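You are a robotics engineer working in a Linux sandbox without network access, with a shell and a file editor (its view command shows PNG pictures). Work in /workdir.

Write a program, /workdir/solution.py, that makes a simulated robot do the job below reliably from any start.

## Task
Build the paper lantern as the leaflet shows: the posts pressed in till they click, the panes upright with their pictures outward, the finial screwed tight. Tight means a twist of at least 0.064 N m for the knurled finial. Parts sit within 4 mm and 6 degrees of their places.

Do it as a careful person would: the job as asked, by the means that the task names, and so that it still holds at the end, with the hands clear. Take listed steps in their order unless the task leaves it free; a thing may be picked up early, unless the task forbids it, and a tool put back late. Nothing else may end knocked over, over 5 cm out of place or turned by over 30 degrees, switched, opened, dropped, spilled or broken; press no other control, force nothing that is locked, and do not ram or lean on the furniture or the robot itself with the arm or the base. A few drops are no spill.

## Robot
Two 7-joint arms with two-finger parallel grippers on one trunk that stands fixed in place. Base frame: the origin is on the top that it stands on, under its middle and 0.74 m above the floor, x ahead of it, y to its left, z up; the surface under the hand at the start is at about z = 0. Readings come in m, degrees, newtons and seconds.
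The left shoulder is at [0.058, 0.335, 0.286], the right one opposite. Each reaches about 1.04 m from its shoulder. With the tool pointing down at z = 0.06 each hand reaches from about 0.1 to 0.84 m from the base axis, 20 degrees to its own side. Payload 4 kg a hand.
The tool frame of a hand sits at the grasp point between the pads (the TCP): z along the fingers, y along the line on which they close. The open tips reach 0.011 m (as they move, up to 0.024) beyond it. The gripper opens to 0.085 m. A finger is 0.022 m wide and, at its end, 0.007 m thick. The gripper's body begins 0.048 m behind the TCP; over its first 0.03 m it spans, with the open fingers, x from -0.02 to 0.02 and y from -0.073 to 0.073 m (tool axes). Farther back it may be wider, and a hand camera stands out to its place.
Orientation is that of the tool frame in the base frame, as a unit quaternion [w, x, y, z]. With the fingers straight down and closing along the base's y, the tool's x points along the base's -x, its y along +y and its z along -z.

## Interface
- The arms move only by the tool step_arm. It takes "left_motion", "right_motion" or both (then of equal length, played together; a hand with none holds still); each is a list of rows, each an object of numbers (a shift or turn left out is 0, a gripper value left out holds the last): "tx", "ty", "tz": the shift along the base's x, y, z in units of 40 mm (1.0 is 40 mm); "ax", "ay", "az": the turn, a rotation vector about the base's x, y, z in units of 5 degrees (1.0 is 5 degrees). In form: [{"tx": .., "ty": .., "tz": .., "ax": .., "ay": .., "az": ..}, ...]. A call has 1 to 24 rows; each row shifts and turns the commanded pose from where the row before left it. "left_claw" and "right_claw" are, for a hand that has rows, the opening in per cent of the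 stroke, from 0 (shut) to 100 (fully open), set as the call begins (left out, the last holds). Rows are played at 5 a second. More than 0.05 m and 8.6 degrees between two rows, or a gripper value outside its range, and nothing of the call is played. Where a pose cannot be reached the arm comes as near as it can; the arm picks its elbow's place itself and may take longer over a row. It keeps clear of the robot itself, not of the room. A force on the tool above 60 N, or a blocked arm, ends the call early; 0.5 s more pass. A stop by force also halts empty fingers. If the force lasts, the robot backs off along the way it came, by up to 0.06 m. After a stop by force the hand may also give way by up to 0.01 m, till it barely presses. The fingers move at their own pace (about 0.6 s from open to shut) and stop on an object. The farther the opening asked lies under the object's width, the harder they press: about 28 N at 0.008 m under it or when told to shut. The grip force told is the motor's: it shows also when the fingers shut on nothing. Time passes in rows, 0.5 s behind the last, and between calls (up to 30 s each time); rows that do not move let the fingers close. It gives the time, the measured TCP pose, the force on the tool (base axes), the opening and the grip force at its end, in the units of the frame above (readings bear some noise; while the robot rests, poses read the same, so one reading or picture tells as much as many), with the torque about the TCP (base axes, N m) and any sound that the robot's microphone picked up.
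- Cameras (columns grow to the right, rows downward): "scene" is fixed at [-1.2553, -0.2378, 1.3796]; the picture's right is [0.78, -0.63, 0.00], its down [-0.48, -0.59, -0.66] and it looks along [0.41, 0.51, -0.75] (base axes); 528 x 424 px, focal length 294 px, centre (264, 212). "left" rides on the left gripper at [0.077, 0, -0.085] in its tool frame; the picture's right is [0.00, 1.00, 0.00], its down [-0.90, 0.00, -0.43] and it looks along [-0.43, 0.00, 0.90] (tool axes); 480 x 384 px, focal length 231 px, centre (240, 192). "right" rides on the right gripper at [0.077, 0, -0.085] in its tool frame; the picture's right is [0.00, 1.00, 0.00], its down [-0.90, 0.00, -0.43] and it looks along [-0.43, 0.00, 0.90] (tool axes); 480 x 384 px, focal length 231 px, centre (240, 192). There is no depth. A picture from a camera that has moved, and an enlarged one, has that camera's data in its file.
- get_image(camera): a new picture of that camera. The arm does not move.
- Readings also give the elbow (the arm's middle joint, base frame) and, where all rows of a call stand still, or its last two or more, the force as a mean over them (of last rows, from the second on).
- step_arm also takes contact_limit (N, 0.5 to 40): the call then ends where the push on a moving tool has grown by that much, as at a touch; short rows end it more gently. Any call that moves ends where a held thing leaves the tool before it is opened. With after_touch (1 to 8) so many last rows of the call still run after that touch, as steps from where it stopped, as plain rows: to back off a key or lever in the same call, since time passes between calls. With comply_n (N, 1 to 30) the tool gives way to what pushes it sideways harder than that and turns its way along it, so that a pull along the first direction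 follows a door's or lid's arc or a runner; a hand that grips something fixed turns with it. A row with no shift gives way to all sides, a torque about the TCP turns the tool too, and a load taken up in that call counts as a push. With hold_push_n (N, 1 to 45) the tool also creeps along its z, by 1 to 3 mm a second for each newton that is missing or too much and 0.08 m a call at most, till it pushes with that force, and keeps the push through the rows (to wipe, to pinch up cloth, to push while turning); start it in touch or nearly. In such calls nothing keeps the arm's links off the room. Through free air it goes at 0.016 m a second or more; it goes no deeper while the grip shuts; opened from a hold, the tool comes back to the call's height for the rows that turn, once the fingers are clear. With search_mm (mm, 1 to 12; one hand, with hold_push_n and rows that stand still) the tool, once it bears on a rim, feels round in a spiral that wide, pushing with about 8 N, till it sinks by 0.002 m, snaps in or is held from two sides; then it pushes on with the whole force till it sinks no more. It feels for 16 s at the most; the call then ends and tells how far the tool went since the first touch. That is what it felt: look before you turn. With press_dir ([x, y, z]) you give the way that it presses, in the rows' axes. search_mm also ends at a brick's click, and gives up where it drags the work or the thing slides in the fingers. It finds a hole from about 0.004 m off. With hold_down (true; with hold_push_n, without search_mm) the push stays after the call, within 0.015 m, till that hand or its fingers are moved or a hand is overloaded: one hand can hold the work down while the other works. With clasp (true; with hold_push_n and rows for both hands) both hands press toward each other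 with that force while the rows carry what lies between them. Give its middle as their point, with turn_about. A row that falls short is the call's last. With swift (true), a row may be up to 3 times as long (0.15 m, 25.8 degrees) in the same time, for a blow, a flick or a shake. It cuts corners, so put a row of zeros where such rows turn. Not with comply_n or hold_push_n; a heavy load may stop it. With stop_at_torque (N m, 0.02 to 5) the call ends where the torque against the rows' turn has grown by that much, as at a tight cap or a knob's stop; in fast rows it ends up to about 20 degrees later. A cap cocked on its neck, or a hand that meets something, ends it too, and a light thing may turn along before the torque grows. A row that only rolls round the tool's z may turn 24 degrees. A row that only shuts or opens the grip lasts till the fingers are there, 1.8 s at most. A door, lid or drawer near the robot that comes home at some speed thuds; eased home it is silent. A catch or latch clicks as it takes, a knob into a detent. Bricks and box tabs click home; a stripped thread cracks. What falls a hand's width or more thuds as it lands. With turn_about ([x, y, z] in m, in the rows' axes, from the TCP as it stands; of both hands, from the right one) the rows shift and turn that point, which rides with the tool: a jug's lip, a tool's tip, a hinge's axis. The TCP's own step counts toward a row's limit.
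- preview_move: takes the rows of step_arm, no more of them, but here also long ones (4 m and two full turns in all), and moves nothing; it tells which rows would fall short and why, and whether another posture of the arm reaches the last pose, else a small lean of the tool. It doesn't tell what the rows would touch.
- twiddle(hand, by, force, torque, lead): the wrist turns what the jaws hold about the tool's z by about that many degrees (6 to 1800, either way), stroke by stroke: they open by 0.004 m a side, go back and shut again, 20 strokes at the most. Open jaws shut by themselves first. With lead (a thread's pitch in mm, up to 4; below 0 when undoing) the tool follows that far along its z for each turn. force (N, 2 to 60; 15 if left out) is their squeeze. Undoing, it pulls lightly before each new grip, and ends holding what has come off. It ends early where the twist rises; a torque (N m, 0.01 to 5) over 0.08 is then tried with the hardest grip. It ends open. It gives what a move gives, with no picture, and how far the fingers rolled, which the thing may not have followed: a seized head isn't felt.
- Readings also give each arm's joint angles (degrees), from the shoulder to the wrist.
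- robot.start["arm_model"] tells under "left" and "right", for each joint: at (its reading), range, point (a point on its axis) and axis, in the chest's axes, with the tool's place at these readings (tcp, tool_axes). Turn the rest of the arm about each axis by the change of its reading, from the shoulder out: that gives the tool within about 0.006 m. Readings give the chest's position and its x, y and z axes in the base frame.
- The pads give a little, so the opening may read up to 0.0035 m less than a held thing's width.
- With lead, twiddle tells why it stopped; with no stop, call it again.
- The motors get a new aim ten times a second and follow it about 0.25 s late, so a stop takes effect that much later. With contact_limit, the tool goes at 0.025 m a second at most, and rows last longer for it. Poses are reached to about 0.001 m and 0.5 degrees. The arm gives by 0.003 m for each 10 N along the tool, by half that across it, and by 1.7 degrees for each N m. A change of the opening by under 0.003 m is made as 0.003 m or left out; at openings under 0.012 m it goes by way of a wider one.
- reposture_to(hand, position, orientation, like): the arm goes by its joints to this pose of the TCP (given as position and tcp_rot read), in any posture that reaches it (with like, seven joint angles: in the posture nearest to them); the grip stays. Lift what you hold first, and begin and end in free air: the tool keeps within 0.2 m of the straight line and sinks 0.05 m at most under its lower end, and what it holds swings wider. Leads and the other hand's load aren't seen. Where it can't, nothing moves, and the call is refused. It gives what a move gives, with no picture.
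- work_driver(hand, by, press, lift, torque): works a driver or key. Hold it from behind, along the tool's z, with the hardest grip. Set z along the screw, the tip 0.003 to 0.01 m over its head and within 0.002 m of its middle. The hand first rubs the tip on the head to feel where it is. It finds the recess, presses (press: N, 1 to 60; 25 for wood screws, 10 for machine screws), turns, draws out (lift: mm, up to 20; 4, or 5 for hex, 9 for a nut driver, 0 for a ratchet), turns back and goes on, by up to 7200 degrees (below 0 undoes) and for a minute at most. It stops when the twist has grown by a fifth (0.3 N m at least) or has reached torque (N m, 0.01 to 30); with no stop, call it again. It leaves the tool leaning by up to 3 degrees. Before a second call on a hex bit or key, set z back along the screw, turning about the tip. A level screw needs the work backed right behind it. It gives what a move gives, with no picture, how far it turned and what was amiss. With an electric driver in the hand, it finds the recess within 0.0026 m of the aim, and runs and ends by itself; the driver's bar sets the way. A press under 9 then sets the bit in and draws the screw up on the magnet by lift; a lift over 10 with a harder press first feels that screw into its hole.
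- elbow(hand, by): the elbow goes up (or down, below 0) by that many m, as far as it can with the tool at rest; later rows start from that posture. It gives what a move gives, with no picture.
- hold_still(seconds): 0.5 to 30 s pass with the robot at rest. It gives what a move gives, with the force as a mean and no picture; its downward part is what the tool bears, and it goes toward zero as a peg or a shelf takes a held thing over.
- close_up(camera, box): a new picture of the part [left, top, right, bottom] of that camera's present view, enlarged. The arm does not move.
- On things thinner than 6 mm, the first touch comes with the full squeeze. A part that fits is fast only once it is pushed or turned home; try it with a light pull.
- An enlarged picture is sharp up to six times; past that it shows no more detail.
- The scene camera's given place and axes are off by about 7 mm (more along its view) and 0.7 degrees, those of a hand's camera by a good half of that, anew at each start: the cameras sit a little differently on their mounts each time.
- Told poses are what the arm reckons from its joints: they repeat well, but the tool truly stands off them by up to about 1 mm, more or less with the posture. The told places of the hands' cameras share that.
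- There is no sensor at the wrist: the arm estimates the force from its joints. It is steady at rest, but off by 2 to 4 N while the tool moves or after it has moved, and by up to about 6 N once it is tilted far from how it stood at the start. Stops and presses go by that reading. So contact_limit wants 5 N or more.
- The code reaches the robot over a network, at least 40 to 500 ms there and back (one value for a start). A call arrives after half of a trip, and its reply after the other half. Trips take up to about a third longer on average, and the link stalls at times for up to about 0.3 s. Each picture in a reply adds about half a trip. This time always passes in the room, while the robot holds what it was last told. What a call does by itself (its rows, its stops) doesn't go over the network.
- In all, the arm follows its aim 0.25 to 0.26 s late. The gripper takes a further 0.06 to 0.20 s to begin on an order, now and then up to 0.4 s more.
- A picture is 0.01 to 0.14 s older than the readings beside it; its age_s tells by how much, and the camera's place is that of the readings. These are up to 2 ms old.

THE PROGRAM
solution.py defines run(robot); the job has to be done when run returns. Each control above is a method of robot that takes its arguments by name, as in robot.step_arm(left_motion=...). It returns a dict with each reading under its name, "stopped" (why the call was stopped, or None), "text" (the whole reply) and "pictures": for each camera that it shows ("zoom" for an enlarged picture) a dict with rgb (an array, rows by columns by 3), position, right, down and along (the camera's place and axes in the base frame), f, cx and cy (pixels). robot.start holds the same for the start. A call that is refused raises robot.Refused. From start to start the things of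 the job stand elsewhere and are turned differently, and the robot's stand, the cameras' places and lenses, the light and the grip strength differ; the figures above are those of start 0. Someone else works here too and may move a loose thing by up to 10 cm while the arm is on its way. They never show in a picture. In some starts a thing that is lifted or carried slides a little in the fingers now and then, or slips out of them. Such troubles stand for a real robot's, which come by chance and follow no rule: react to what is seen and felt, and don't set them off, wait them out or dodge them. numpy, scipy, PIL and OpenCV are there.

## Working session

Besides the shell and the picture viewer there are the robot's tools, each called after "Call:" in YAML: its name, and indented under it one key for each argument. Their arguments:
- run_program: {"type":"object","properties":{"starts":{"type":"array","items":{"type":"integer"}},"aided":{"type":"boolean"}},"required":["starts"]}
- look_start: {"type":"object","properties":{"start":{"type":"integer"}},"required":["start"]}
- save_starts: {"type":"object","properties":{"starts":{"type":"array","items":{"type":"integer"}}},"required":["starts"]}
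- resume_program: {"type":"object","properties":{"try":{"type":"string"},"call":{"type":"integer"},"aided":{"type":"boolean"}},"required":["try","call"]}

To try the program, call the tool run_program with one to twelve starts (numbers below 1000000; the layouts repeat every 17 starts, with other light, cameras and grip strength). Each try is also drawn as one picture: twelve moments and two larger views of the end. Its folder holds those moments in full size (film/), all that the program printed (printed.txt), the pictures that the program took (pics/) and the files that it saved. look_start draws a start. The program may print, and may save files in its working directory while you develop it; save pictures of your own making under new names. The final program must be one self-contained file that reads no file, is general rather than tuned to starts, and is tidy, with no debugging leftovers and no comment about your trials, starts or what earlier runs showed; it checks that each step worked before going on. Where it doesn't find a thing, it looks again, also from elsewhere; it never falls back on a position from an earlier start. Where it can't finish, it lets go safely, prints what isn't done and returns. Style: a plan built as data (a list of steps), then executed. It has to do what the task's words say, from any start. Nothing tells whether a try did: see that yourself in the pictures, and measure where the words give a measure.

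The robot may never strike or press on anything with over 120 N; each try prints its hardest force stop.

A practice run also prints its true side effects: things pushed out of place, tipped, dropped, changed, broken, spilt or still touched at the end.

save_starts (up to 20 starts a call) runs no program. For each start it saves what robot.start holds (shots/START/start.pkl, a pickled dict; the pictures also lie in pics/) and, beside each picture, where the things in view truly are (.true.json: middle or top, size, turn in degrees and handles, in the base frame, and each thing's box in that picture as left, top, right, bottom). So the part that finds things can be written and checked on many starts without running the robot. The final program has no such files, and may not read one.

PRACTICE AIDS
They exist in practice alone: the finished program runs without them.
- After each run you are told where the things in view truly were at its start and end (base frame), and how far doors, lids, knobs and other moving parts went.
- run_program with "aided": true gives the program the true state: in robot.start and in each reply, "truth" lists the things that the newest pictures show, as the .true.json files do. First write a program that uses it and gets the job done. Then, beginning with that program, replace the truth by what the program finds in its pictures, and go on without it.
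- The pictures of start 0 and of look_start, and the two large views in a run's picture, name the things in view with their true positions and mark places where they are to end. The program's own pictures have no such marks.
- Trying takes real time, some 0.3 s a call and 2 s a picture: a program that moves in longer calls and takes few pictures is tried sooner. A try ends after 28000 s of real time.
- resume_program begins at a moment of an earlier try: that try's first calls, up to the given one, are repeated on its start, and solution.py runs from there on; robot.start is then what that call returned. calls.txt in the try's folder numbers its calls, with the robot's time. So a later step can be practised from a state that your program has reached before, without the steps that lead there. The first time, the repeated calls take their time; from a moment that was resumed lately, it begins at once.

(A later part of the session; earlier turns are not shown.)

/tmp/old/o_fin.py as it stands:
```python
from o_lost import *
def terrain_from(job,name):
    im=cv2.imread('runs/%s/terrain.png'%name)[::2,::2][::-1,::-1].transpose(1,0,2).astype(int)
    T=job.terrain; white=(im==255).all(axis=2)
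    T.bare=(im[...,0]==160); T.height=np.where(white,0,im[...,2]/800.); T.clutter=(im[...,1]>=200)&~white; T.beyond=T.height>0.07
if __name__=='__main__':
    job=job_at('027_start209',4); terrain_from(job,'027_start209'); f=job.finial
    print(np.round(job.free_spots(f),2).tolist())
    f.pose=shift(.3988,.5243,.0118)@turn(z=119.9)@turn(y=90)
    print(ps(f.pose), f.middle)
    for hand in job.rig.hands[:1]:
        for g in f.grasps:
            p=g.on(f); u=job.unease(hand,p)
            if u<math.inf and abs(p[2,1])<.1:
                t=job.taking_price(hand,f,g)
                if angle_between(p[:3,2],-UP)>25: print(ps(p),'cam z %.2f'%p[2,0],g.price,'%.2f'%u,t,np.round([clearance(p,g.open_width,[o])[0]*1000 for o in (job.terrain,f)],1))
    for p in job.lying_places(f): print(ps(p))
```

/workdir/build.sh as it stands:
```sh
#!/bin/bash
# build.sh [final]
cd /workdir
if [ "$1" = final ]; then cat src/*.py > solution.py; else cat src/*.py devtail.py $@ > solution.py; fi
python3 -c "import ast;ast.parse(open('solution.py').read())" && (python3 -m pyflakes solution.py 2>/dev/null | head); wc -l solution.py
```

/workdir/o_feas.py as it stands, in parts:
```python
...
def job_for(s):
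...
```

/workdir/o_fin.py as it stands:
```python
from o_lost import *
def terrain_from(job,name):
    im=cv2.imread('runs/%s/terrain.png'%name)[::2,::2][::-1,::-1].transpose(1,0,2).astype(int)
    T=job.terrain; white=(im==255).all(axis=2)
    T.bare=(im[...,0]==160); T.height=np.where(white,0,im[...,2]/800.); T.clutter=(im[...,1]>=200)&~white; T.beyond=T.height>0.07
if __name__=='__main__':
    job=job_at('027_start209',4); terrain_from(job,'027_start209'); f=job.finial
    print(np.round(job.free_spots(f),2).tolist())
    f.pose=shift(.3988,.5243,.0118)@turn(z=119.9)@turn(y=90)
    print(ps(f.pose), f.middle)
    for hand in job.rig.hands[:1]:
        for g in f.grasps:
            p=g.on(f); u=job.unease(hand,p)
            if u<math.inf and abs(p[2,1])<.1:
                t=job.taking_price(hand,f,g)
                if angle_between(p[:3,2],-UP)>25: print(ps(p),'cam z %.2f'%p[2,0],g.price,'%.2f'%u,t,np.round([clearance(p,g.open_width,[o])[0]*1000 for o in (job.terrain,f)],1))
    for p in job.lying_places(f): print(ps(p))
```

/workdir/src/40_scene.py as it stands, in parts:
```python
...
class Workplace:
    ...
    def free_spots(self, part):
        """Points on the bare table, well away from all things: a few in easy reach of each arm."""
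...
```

```bash
cd /workdir && awk '/STEP pressing in post 4/,0' runs/068_start350/log.txt | grep -v "preview:" | cut -c1-250 | sed 's/J[-0-9,]* //' | awk '/DROP/,0' | head -90
```

```text
   DROP post (252.7 -68.9 136.8|y84.9 t0.3) share 0.73
      #320 t439.8 step l n3 {'left_claw': 37.6} P[254.4, -45.1, 292.5] F[0.0, -1.4, -0.1] w32.0/0 heard: thud
      #321 t441.6 step l n4 {'left_claw': 0.0} P[254.3, -45.2, 292.5] F[0.0, -1.3, -0.2] w0.0/28 
   TROUBLE t442 the post has left the fingers
      #323 t444.6 step l n11  P[300.6, 200.6, 343.1] F[-0.5, -0.1, 0.1] w0.0/27 
      #324 t447.4 step l n11  P[346.4, 447.3, 394.4] F[0.6, -1.6, -0.7] w0.0/27 
      #325 t449.1 step l n6  P[370.0, 570.1, 420.3] F[0.1, -1.1, -0.6] w0.0/27 
      #327 t452.7 step r n13 {'right_claw': 100.0} P[267.4, -119.8, 243.3] F[2.6, 0.9, 1.8] w85.0/0 
      #330 t456.2 step r n13 {'right_claw': 100.0} P[238.1, -94.5, 243.9] F[1.4, 1.2, 1.7] w85.0/0 
      #331 t459.4 step r n13 {'right_claw': 100.0} P[207.4, -70.4, 243.2] F[2.3, -1.7, 0.3] w85.0/0 
      #332 t462.5 step r n13 {'right_claw': 100.0} P[178.8, -45.0, 243.6] F[2.6, -0.5, 1.2] w85.0/0 
   fit058 t462 post 0.48 (257.8 -43.6 15.4|y1.4 t1.7) base 0.78  post 0.88  post 0.79  post 0.79  | base[-0.3,0,-0.4,0,-0.1,0.2] View[0.2,0.2,-0.2,0,0,0] post[3.3,1.7,0.2,-0.8,1.7,1.1] cpu0.2
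      #335 t464.3 step r n3 {'right_claw': 100.0} P[211.8, 0.6, 290.9] F[0.5, 0.8, -0.6] w85.0/0 
      #338 t467.0 step r n9 {'right_claw': 100.0} P[280.6, 57.8, 290.8] F[0.5, 1.0, 0.3] w85.0/0 
      #339 t468.6 step r n5 {'right_claw': 100.0} P[314.9, 86.9, 291.0] F[1.6, 0.6, 2.6] w85.0/0 
   search base (299.4 -0.0 0.0|y0.0 t0.0) 0.68
      #342 t470.6 step r n3 {'right_claw': 100.0} P[305.0, 29.5, 253.6] F[1.7, -0.2, 0.4] w85.0/0 
      #345 t473.4 step r n9 {'right_claw': 100.0} P[320.1, 4.1, 253.3] F[0.9, 2.1, 0.9] w85.0/0 
      #346 t474.9 step r n5 {'right_claw': 100.0} P[327.5, -9.4, 253.5] F[0.2, 1.9, 1.2] w85.0/0 
   fit059 t475 base 0.92 (298.7 -0.4 -0.2|y0.3 t0.0) | base[-0.7,-0.4,-0.2,0,0,0.3] cpu0.1
      #349 t476.5 step r n3 {'right_claw': 100.0} P[325.0, -71.1, 244.1] F[1.2, 2.1, 1.2] w85.0/0 
      #352 t479.3 step r n9 {'right_claw': 100.0} P[285.9, -3.8, 244.0] F[-0.7, 2.0, 1.0] w85.0/0 
      #353 t480.8 step r n5 {'right_claw': 100.0} P[266.2, 29.5, 243.6] F[3.8, 1.2, 0.9] w85.0/0 
   fit060 t481 post 0.54 (255.4 -42.9 14.1|y-2.7 t2.0) base 0.83  post 0.00  post 0.69  post 0.80  | base[0.2,1.1,0.2,0,-0.3,0] View[0.5,1.4,-1.3,-0.3,0.1,-0.1] post[1.4,1.7,-0.7,-2.0,0.4,-3.0] cpu0.2
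      #356 t482.5 step r n3  P[255.4, -39.0, 195.8] F[1.8, 2.5, 2.0] w85.0/0 
      #357 t483.7 step r n3 {'right_claw': 0.0} P[255.3, -38.6, 171.2] F[1.1, 2.5, 2.2] w0.0/29 
      #358 t484.9 step r n6 {'contact_limit': 6.0} P[255.4, -38.5, 167.4] F[0.5, 2.3, 1.6] w0.0/29 stopped in row 4 (right hand): the force on the tool changed by as much as was asked; the commanded pose now lies on the row's 
      #359 t487.1 step r n8 {'hold_push_n': 30} P[255.7, -36.0, 167.4] F[-0.1, -0.8, 30.8] w0.0/29 
      #360 t489.3 step r n8 {'hold_push_n': 38} P[255.9, -35.0, 167.7] F[-0.8, -1.3, 37.8] w0.0/26 
      #361 t491.5 step r n8 {'hold_push_n': 45} P[255.9, -34.6, 167.7] F[-1.1, -1.7, 45.1] w0.0/26 
      #362 t492.6 step r n3  P[254.9, -42.5, 188.1] F[1.7, 1.5, -1.6] w0.0/29 
      #363 t493.6 step r n2  P[256.2, -38.7, 206.4] F[1.1, 2.0, 0.6] w0.0/29 
   TROUBLE t494 the post has not clicked
      #365 t495.0 step r n3 {'right_claw': 100.0} P[268.4, 33.3, 242.3] F[0.0, 2.4, 0.4] w85.0/0 
      #368 t497.8 step r n9 {'right_claw': 100.0} P[307.4, -33.1, 243.6] F[-0.3, 2.1, 1.0] w85.0/0 
      #369 t499.3 step r n5 {'right_claw': 100.0} P[327.3, -65.6, 244.4] F[0.3, 1.9, 0.0] w85.0/0 
   fit061 t499 post 0.60 (255.9 -42.5 17.7|y-0.1 t0.5) base 0.82  post 0.00  post 0.71  post 0.83  | base[0.5,-0.2,0.5,0.2,-0.1,0.1] View[-0.1,-0.8,-1.1,0.2,0,0.1] post[1.3,2.3,2.6,0,-0.1,-0.5] cpu0.2
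   TROUBLE t499 the post does not sit right
   grasp post left pick (254.9 -43.0 141.7|y-90.1 t179.5) strain 0.00 place (253.9 -45.3 138.1|y-89.6 t179.6) strain 0.00 cpu1.2
      #372 t504.3 step r n13  P[370.6, -571.6, 420.0] F[1.2, 1.2, -0.7] w85.0/0 
      #374 t507.2 step l n11 {'left_claw': 47.1} P[323.4, 324.7, 336.6] F[0.2, 0.2, -0.3] w40.2/0 
      #375 t510.0 step l n11 {'left_claw': 47.1} P[278.0, 79.9, 254.3] F[-0.3, -0.1, -0.8] w40.2/0 
      #376 t511.7 step l n6 {'left_claw': 47.1} P[254.8, -43.1, 212.2] F[1.4, 0.4, -1.6] w40.2/0 
   fit062 t512 post 0.43 (255.6 -44.7 17.7|y1.1 t0.5) | post[-0.3,-2.1,0,0,0,1.2] cpu0.0
      #380 t514.8 step l n11  P[301.1, 202.5, 295.2] F[-1.0, -1.4, -0.5] w40.2/0 
      #381 t517.6 step l n11  P[347.0, 447.4, 378.3] F[0.2, -0.9, -0.8] w40.2/0 
      #382 t519.3 step l n6  P[370.0, 570.2, 419.6] F[-0.3, -1.0, -1.0] w40.2/0 
      #384 t523.2 step r n11 {'right_claw': 100.0} P[279.8, -197.9, 176.1] F[1.2, 0.8, 0.5] w85.0/0 
      #387 t526.8 step r n9 {'right_claw': 100.0} P[282.4, -175.1, 176.2] F[2.5, 1.3, -1.6] w85.0/0 
      #388 t528.3 step r n5 {'right_claw': 100.0} P[284.3, -164.4, 176.4] F[2.2, 0.9, 0.1] w85.0/0 
   fit063 t528 post rack 0.98 (268.2 -178.8 -0.2|y70.4 t0.0) | post [-0.1,0.1,-0.6,0,0,0.1] cpu0.0
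   fit064 t528  |  cpu0.0
      #391 t530.5 step r n6 {'right_claw': 100.0} P[321.7, 14.5, 291.2] F[2.9, 1.2, 0.2] w85.0/0 
      #394 t533.2 step r n9 {'right_claw': 100.0} P[307.2, -74.1, 291.3] F[3.2, 1.5, 0.8] w85.0/0 
      #395 t534.8 step r n5 {'right_claw': 100.0} P[299.1, -118.0, 291.2] F[2.0, 0.8, 2.3] w85.0/0 
   track065 t535 post 0.91 (258.4 -32.9 27.6|y-86.7 t0.6) [258. -33.  87.] r0.22 views 2 call 396 cpu1.5 true []
      #398 t537.8 step r n3 {'right_claw': 100.0} P[287.8, -83.9, 223.8] F[2.1, 0.3, 2.1] w85.0/0 
      #401 t540.6 step r n9 {'right_claw': 100.0} P[298.3, -23.6, 223.7] F[1.7, -1.5, -0.7] w85.0/0 
      #402 t542.2 step r n5 {'right_claw': 100.0} P[303.0, 4.9, 223.3] F[0.6, 2.1, 1.1] w85.0/0 
      #405 t545.2 step r n9 {'right_claw': 100.0} P[243.0, 4.7, 223.8] F[3.7, 1.5, 2.1] w85.0/0 
      #406 t546.8 step r n5 {'right_claw': 100.0} P[212.5, 4.5, 224.0] F[2.2, 0.9, 1.1] w85.0/0 
   track066 t547 post 0.82 (258.7 -33.0 27.9|y-179.6 t0.6) [258. -33.  87.] r0.10 views 3 call 407 cpu2.8 true []
   grasp post left pick (257.5 -33.6 151.9|y-89.6 t179.4) strain 0.00 place (253.9 -45.3 138.1|y-89.6 t179.6) strain 0.00 cpu1.2
      #409 t553.8 step r n11  P[264.0, -186.4, 288.9] F[0.9, 3.1, -0.4] w85.0/0 
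      #410 t556.6 step r n11  P[317.0, -378.5, 354.6] F[2.3, 3.0, 0.4] w85.0/0 
      #411 t559.3 step r n11  P[369.9, -568.6, 419.8] F[3.0, -0.1, 0.6] w85.0/0 
      #412 t563.2 repo r n0 {'hand': 'right', 'position': [0.37, -0.57, 0.42], 'orientation': [-0.0123407149398269, -0.7069990853988242, 0.7069990853988243, -0.0123407149398269], 'like': [-35.7862611308117, 9.5415318071888, 0.0, 75.27649778715703, 0.
      #414 t566.1 step l n11 {'left_claw': 47.1} P[324.5, 327.0, 340.4] F[0.2, -0.5, -1.0] w40.2/0 
      #415 t568.9 step l n11 {'left_claw': 47.1} P[280.0, 85.4, 261.6] F[-1.5, -1.1, 0.6] w40.2/0 
      #416 t570.6 step l n6 {'left_claw': 47.1} P[257.1, -35.2, 222.3] F[-1.3, 0.4, 0.1] w40.2/0 
   fit067 t571 post 0.82 (258.1 -34.9 29.0|y-178.2 t0.6) | post[-0.6,-1.7,1.1,-0.3,-0.1,1.4] cpu0.0
      #419 t572.0 step l n3  P[257.2, -34.9, 198.1] F[0.1, -1.2, -0.4] w40.2/0 
      #420 t574.6 step l n10 {'contact_limit': 9.0} P[257.1, -35.1, 153.0] F[-0.3, -0.3, -1.2] w40.2/0 
   home_in [-0.2  0.1 -0. ] -> [-0.2  0.1 -0. ] ang 0.33
   fit068 t575 post 0.81 (258.3 -34.2 28.0|y-179.9 t0.5) | post[0.3,0.7,-1.0,0.1,0.2,-1.7] cpu0.0
      #422 t576.3 step l n4 {'left_claw': 0.0} P[256.9, -35.3, 153.1] F[-0.2, -0.5, -0.9] w17.9/36 
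      #424 t577.9 step l n5  P[258.2, -34.4, 183.5] F[-1.0, -0.1, -1.6] w17.9/36 
      #426 t579.4 step l n4  P[253.7, -45.6, 292.0] F[-0.7, -2.1, -0.8] w17.9/36 
   fit069 t579 base 0.86 (299.3 -1.2 0.5|y-0.1 t0.4) post 0.92  post 0.83  post 0.00  | base[-0.1,-1.7,0,0,0,-0.5] cpu0.1
      #428 t585.0 step l n24 {'contact_limit': 8.0} P[254.0, -45.6, 174.1] F[0.3, -1.9, -0.9] w17.9/36 
      #429 t585.9 step l n2 {'contact_limit': 8.0} P[254.1, -45.8, 164.2] F[0.6, -2.1, -0.8] w17.9/36 
      #430 t586.7 step l n1  P[254.1, -45.7, 164.7] F[0.6, -2.0, -0.7] w17.9/36 
      #433 t589.8 step r n11 {'right_claw': 100.0} P[403.7, -171.3, 271.9] F[0.9, 2.3, 1.8] w85.0/0 
   meas070 t590 post 0.89 (254.2 -43.4 34.1|y-179.6 t1.0) 0.00/0.83/0.89/0.80/0.65/0.66 inhand [-1.5, 0.8, 6.5] [-0.2, -0.6, -0.1] base (299.4 -0.8 -0.1|y0.2 t0.3) views 2
      #435 t592.0 step l n2 {'contact_limit': 8.0} P[255.2, -45.7, 170.7] F[0.0, -1.6, -0.8] w17.9/36 
      #436 t592.7 step l n1  P[255.2, -45.7, 170.6] F[0.0, -1.5, -0.9] w17.9/36 
   meas071 t593 post 0.86 (255.7 -46.0 42.6|y-179.8 t1.0) 0.00/0.86/0.81/0.65/0.84/0.60 inhand [0.2, -0.6, 4.0] [0.2, 0.4, 0.0] base (299.3 -1.0 0.4|y0.1 t0.2) views 2
      #439 t595.4 step l n4  P[254.2, -47.5, 156.5] F[-0.2, -0.7, -0.8] w17.9/36 
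      #440 t596.4 step l n2  P[253.3, -46.5, 156.8] F[-0.4, -0.5, -1.0] w17.9/36 
   home_in [-1.   1.4  0.2] -> [-0.1  0.4 -0.1] ang 0.45
```

```bash
cd /workdir && ls o_*.py | tr '\n' ' '; grep -n "terrain" o_*.py | head -20; diff <(cat my/src_063/*.py) <(cat src/*.py)
```

```text
o_1021.py o_1021b.py o_1042.py o_1042b.py o_1053.py o_234.py o_cal.py o_calls.py o_catch.py o_chain.py o_col.py o_drift.py o_end.py o_exp.py o_f2.py o_feas.py o_fig.py o_fin.py o_fin2.py o_flip.py o_flip2.py o_gr.py o_hov.py o_jump.py o_lay.py o_like.py o_like2.py o_like3.py o_like4.py o_lost.py o_map.py o_mc.py o_mcp.py o_mcp2.py o_meas.py o_over.py o_pane.py o_post.py o_rank.py o_rank2.py o_rank3.py o_rank4.py o_shape.py o_shape2.py o_sheet.py o_side.py o_slips.py o_sur.py o_tea.py o_top.py o_tpl.py o_trk.py o_trk2.py o_up.py o_up2.py o_way.py o_chain.py:7:    from o_fin import terrain_from
o_chain.py:8:    terrain_from(job,[d[5:-12] for d in sorted(glob.glob('runs/*/terrain.png')) if int(d.split('start')[1][:-12])%17==i%17][-1])
o_chain.py:15:        if job.terrain.distance(apply(P,f.corners)).min()>-.001 and min(o.distance(apply(P,f.corners)).min() for o in job.known(f)+job.rig.stand)>0 and P[0,3]>0.02: f.pose=P; break
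o_fin.py:2:def terrain_from(job,name):
o_fin.py:3:    im=cv2.imread('runs/%s/terrain.png'%name)[::2,::2][::-1,::-1].transpose(1,0,2).astype(int)
o_fin.py:4:    T=job.terrain; white=(im==255).all(axis=2)
o_fin.py:7:    job=job_at('027_start209',4); terrain_from(job,'027_start209'); f=job.finial
o_fin.py:16:                if angle_between(p[:3,2],-UP)>25: print(ps(p),'cam z %.2f'%p[2,0],g.price,'%.2f'%u,t,np.round([clearance(p,g.open_width,[o])[0]*1000 for o in (job.terrain,f)],1))
o_fin2.py:2:job=job_at('027_start214',16); terrain_from(job,'027_start214'); f=job.finial
o_tea.py:2:job=job_at('027_start215',9); terrain_from(job,'027_start215'); t=job.tea_light; b=job.base.world
o_tea.py:15:job=job_at('027_start209',4); terrain_from(job,'027_start209'); f=job.finial
o_up.py:19:    job=job_at(name,4); terrain_from(job,name); f=job.finial
o_up2.py:4:    job=job_at(name,4); terrain_from(job,name); f=job.finial
332a333,336
>     def laid_down(self):
>         """Its pose on the table at the origin that differs least from how it lies now."""
>         return self.grounded(self.world)
> 
348a353,375
> class Post(Part):
>     """A grooved post on its peg; all four are alike."""
> 
>     def __init__(self):
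>         solids = [stack([(12, 9), (110, 9), (118, 7.5)], "dark wood"),
>                   block(5.5, 5.5, (0, 12), "light wood")]
>         grasps = grasps_of(18, [(0, 98, 14), (0, 98, 5), (0, 98, -2)], SQUARE, range(-30, 31, 15))
>         passing = self.side_grasps((50, 34, 66, 22), (65, 90, 110, 135))
>         super().__init__("post", solids, 90, (90,), grasps, passing)
> 
>     @staticmethod
>     def side_grasps(heights, leans):
>         holds = [(0, z, depth) for depth in (6, 1, -2) for z in heights]
>         return grasps_of(18, holds, SQUARE, [sign * lean for sign in (-1, 1) for lean in leans])
> 
>     def laid_down(self):
>         rests = [self.rests[0] @ turn(z=angle) for angle in SQUARE]
>         return max(rests, key=lambda rest: rest[2, :3] @ self.world[2, :3])
> 
>     def rough_grasps(self):
>         return self.side_grasps((82, 96, 108, 22), (45, 65, 90, 110, 135))
> 
> 
393,401d419
< def make_post():
<     solids = [stack([(12, 9), (110, 9), (118, 7.5)], "dark wood"),
<               block(5.5, 5.5, (0, 12), "light wood")]
<     grasps = grasps_of(18, [(0, 98, 14), (0, 98, 5), (0, 98, -2)], SQUARE, range(-30, 31, 15))
<     holds = [(0, z, depth) for depth in (6, 1) for z in (50, 34, 66, 22)]
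<     passing = grasps_of(18, holds, SQUARE, (-110, -90, -65, 65, 90, 110))
<     return Part("post", solids, 90, (90,), grasps, passing)
< 
< 
1474c1492
<         self.posts = [make_post() for _ in SOCKETS]
---
>         self.posts = [Post() for _ in SOCKETS]
1794,1795c1812,1813
<         spare = self.terrain.spare()
<         points, spare = self.terrain.grid[spare > 0.035], spare[spare > 0.035]
---
>         spare, least = self.terrain.spare(), max(part.radius, 0.035)
>         points, spare = self.terrain.grid[spare > least], spare[spare > least]
1805c1823
<             price[spare < 0.035] = math.inf
---
>             price[spare < least] = math.inf
2009a2028,2030
>             taking, putting = grasp.on(part), place @ grasp.pose
>             onward = [taking]
>             # The way on can only be tried out while the other arm is not in it.
2012,2014c2033,2034
<             taking, putting = grasp.on(part), place @ grasp.pose
<             lifted, over = raised(taking, 0.08), raised(putting, 0.08)
<             onward = [taking, lifted, *hand.detours(lifted, over)[0], over, putting, over]
---
>                 lifted, over = raised(taking, 0.08), raised(putting, 0.08)
>                 onward += [lifted, *hand.detours(lifted, over)[0], over, putting, over]
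2148c2168,2169
<         rests = [part.resting(tilt) for tilt in (0, 90, -90)]
---
>         rolls = range(0, 180, max(part.period, 90))
>         rests = [part.resting(tilt) @ turn(z=roll) for tilt in (0, 90, -90) for roll in rolls]
2177c2198
<         """Takes a small part out of a tight corner, by any hold, and puts it down as it is."""
---
>         """Takes a part out of a tight corner, by any hold, and puts it down in the open."""
2179c2200
<             return [spot @ part.grounded(part.world) for spot in self.other_places(part)]
---
>             return [spot @ part.laid_down() for spot in self.other_places(part)]
2182a2204,2213
>     def leave_for_last(self, post):
>         """Swaps a post that has fallen by the rack for one in it; those are what hems it in."""
>         standing = self.load(self.post_rack)
>         gaps = [thing.distance(post.extent).min() for thing in (self.post_rack, self.base)]
>         if not standing or gaps[0] > gaps[1]:
>             raise NoGrasp("no post in the rack is in the way")
>         last = standing[-1]
>         post.pose, post.carrier, last.pose, last.carrier = last.pose, last.carrier, post.pose, None
>         post.askew, last.askew = False, post.askew
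> 
2229a2261,2262
>         if part.extent[:, 2].min() > 0.012:
>             raise NoGrasp(f"the {part.name} would drag along what it lies on")
2231d2263
<         drop = part.extent[:, 2].min() * UP
2233c2265
<             way = [moved(tool, share * (offset - drop)) for share in (0.25, 0.5, 0.75, 1)]
---
>             way = [moved(tool, share * offset) for share in (0.25, 0.5, 0.75, 1)]
2569,2570c2601,2603
<     def improve(self, part):
<         """Brings a part into a better position to be taken, by the simplest means that serves."""
---
>     def means_for(self, part):
>         """The ways to bring a part into a better position to be taken, the simplest first."""
>         last_resorts = sorted([self.fish_out, self.drag_clear], key=lambda a: self.used[a, part])
2572,2573c2605,2609
<             last_resorts = sorted([self.fish_out, self.drag_clear], key=self.used.__getitem__)
<             means = [self.stand_aside, self.lay_aside, *last_resorts]
---
>             return [self.stand_aside, self.lay_aside, *last_resorts]
>         if isinstance(part, Post):
>             means, if_loose = [self.hand_round], [self.leave_for_last, *last_resorts]
>         elif isinstance(part, Pane):
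>             means, if_loose = [self.regroove, self.hand_round], [self.drag_clear]
2575,2578c2611,2616
<             means = [self.regroove] if isinstance(part, Pane) else []
<             means += [self.hand_round if part.passing else self.stand_aside]
<             means += [self.drag_clear] if part.carrier is None else []
<         for action in means:
---
>             means, if_loose = [self.stand_aside], [self.drag_clear]
>         return means + if_loose if part.carrier is None else means
> 
>     def improve(self, part):
>         """Makes a part easier to take, by the first means that serves."""
>         for action in self.means_for(part):
2580c2618
<                 self.used[action] += 1
---
>                 self.used[action, part] += 1
```

```bash
cd /workdir && cat > o_spots.py <<'EOF'
from o_feas import *
from o_fin import terrain_from
for L in range(17):
    job,T=job_for(L)
    terrain_from(job,[d[5:-12] for d in sorted(glob.glob('runs/*/terrain.png')) if int(d.split('start')[1][:-12])%17==L][-1])
    print(L,{p.name:len(job.free_spots(p)) for p in (job.posts[0],job.panes['star'],job.roof,job.finial,job.tea_light)},[round(p.radius,3) for p in (job.posts[0],job.panes['star'],job.roof)] if L==0 else '')
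EOF
python3 o_spots.py 2>&1 | tail -20
```

```text
0 {'post': 8, 'star pane': 6, 'roof': 6, 'finial': 8, 'tea light': 8} [np.float64(0.06), np.float64(0.066), np.float64(0.092)]
1 {'post': 8, 'star pane': 8, 'roof': 8, 'finial': 8, 'tea light': 8} 
2 {'post': 8, 'star pane': 8, 'roof': 8, 'finial': 8, 'tea light': 8} 
3 {'post': 8, 'star pane': 8, 'roof': 8, 'finial': 8, 'tea light': 8} 
4 {'post': 8, 'star pane': 8, 'roof': 8, 'finial': 8, 'tea light': 8} 
5 {'post': 8, 'star pane': 8, 'roof': 8, 'finial': 8, 'tea light': 8} 
6 {'post': 8, 'star pane': 8, 'roof': 8, 'finial': 8, 'tea light': 8} 
7 {'post': 8, 'star pane': 8, 'roof': 8, 'finial': 8, 'tea light': 8} 
8 {'post': 8, 'star pane': 8, 'roof': 8, 'finial': 8, 'tea light': 8} 
9 {'post': 8, 'star pane': 8, 'roof': 8, 'finial': 8, 'tea light': 8} 
10 {'post': 8, 'star pane': 8, 'roof': 8, 'finial': 8, 'tea light': 8} 
11 {'post': 8, 'star pane': 8, 'roof': 8, 'finial': 8, 'tea light': 8} 
12 {'post': 8, 'star pane': 8, 'roof': 8, 'finial': 8, 'tea light': 8} 
13 {'post': 8, 'star pane': 8, 'roof': 8, 'finial': 8, 'tea light': 8} 
14 {'post': 8, 'star pane': 8, 'roof': 8, 'finial': 8, 'tea light': 8} 
15 {'post': 8, 'star pane': 8, 'roof': 8, 'finial': 8, 'tea light': 8} 
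16 {'post': 8, 'star pane': 8, 'roof': 8, 'finial': 8, 'tea light': 8} 
```

```bash
cd /workdir && ./build.sh final && awk 'length>100' solution.py | wc -l && grep -nE "open\(|pickle|truth|_p\(|print\(|import os|time\.sleep|#" solution.py | grep -v "^.*# ---" | cut -c1-140; cp solution.py my/final_069.py; rm -rf my/src_069; cp -r src my/src_069
```

```text
2787 solution.py
0
269:    pose: np.ndarray     # of the tool, in the part's frame
270:    width: float         # of the part between the pads
271:    price: float         # 0 for the firmest hold
272:    clasp: float = 0.0   # the opening to ask for; near the width, the grip is gentle
273:    plunge: float = 0.0  # how much deeper the fingers feel their way before they shut
274:    play: float = 0.005  # how much narrower the part may prove, once they are shut
400:# Each part has its origin under its middle. The lantern's x points away from the white mark,
401:# a pane's x away from its picture.
506:# Ranges of hue (degrees; red is 0, yellow -75), saturation and lightness (logarithmic; the
507:# table's lightness is 0), after the table's own colour has corrected the camera's cast.
1734:            # Its x axis is made to point down, as in its resting poses.
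2030:            # The way on can only be tried out while the other arm is not in it.
2630:            # It is looked for by turns right in its place and all around.
2691:        # From above, the lantern is now to be told by its roof.
2774:            print(f"{name}: {trouble}")
2785:            print("Not done:", "; ".join(name for name, *_ in PLAN[index:]))
2787:    print("The lantern is built.")
```

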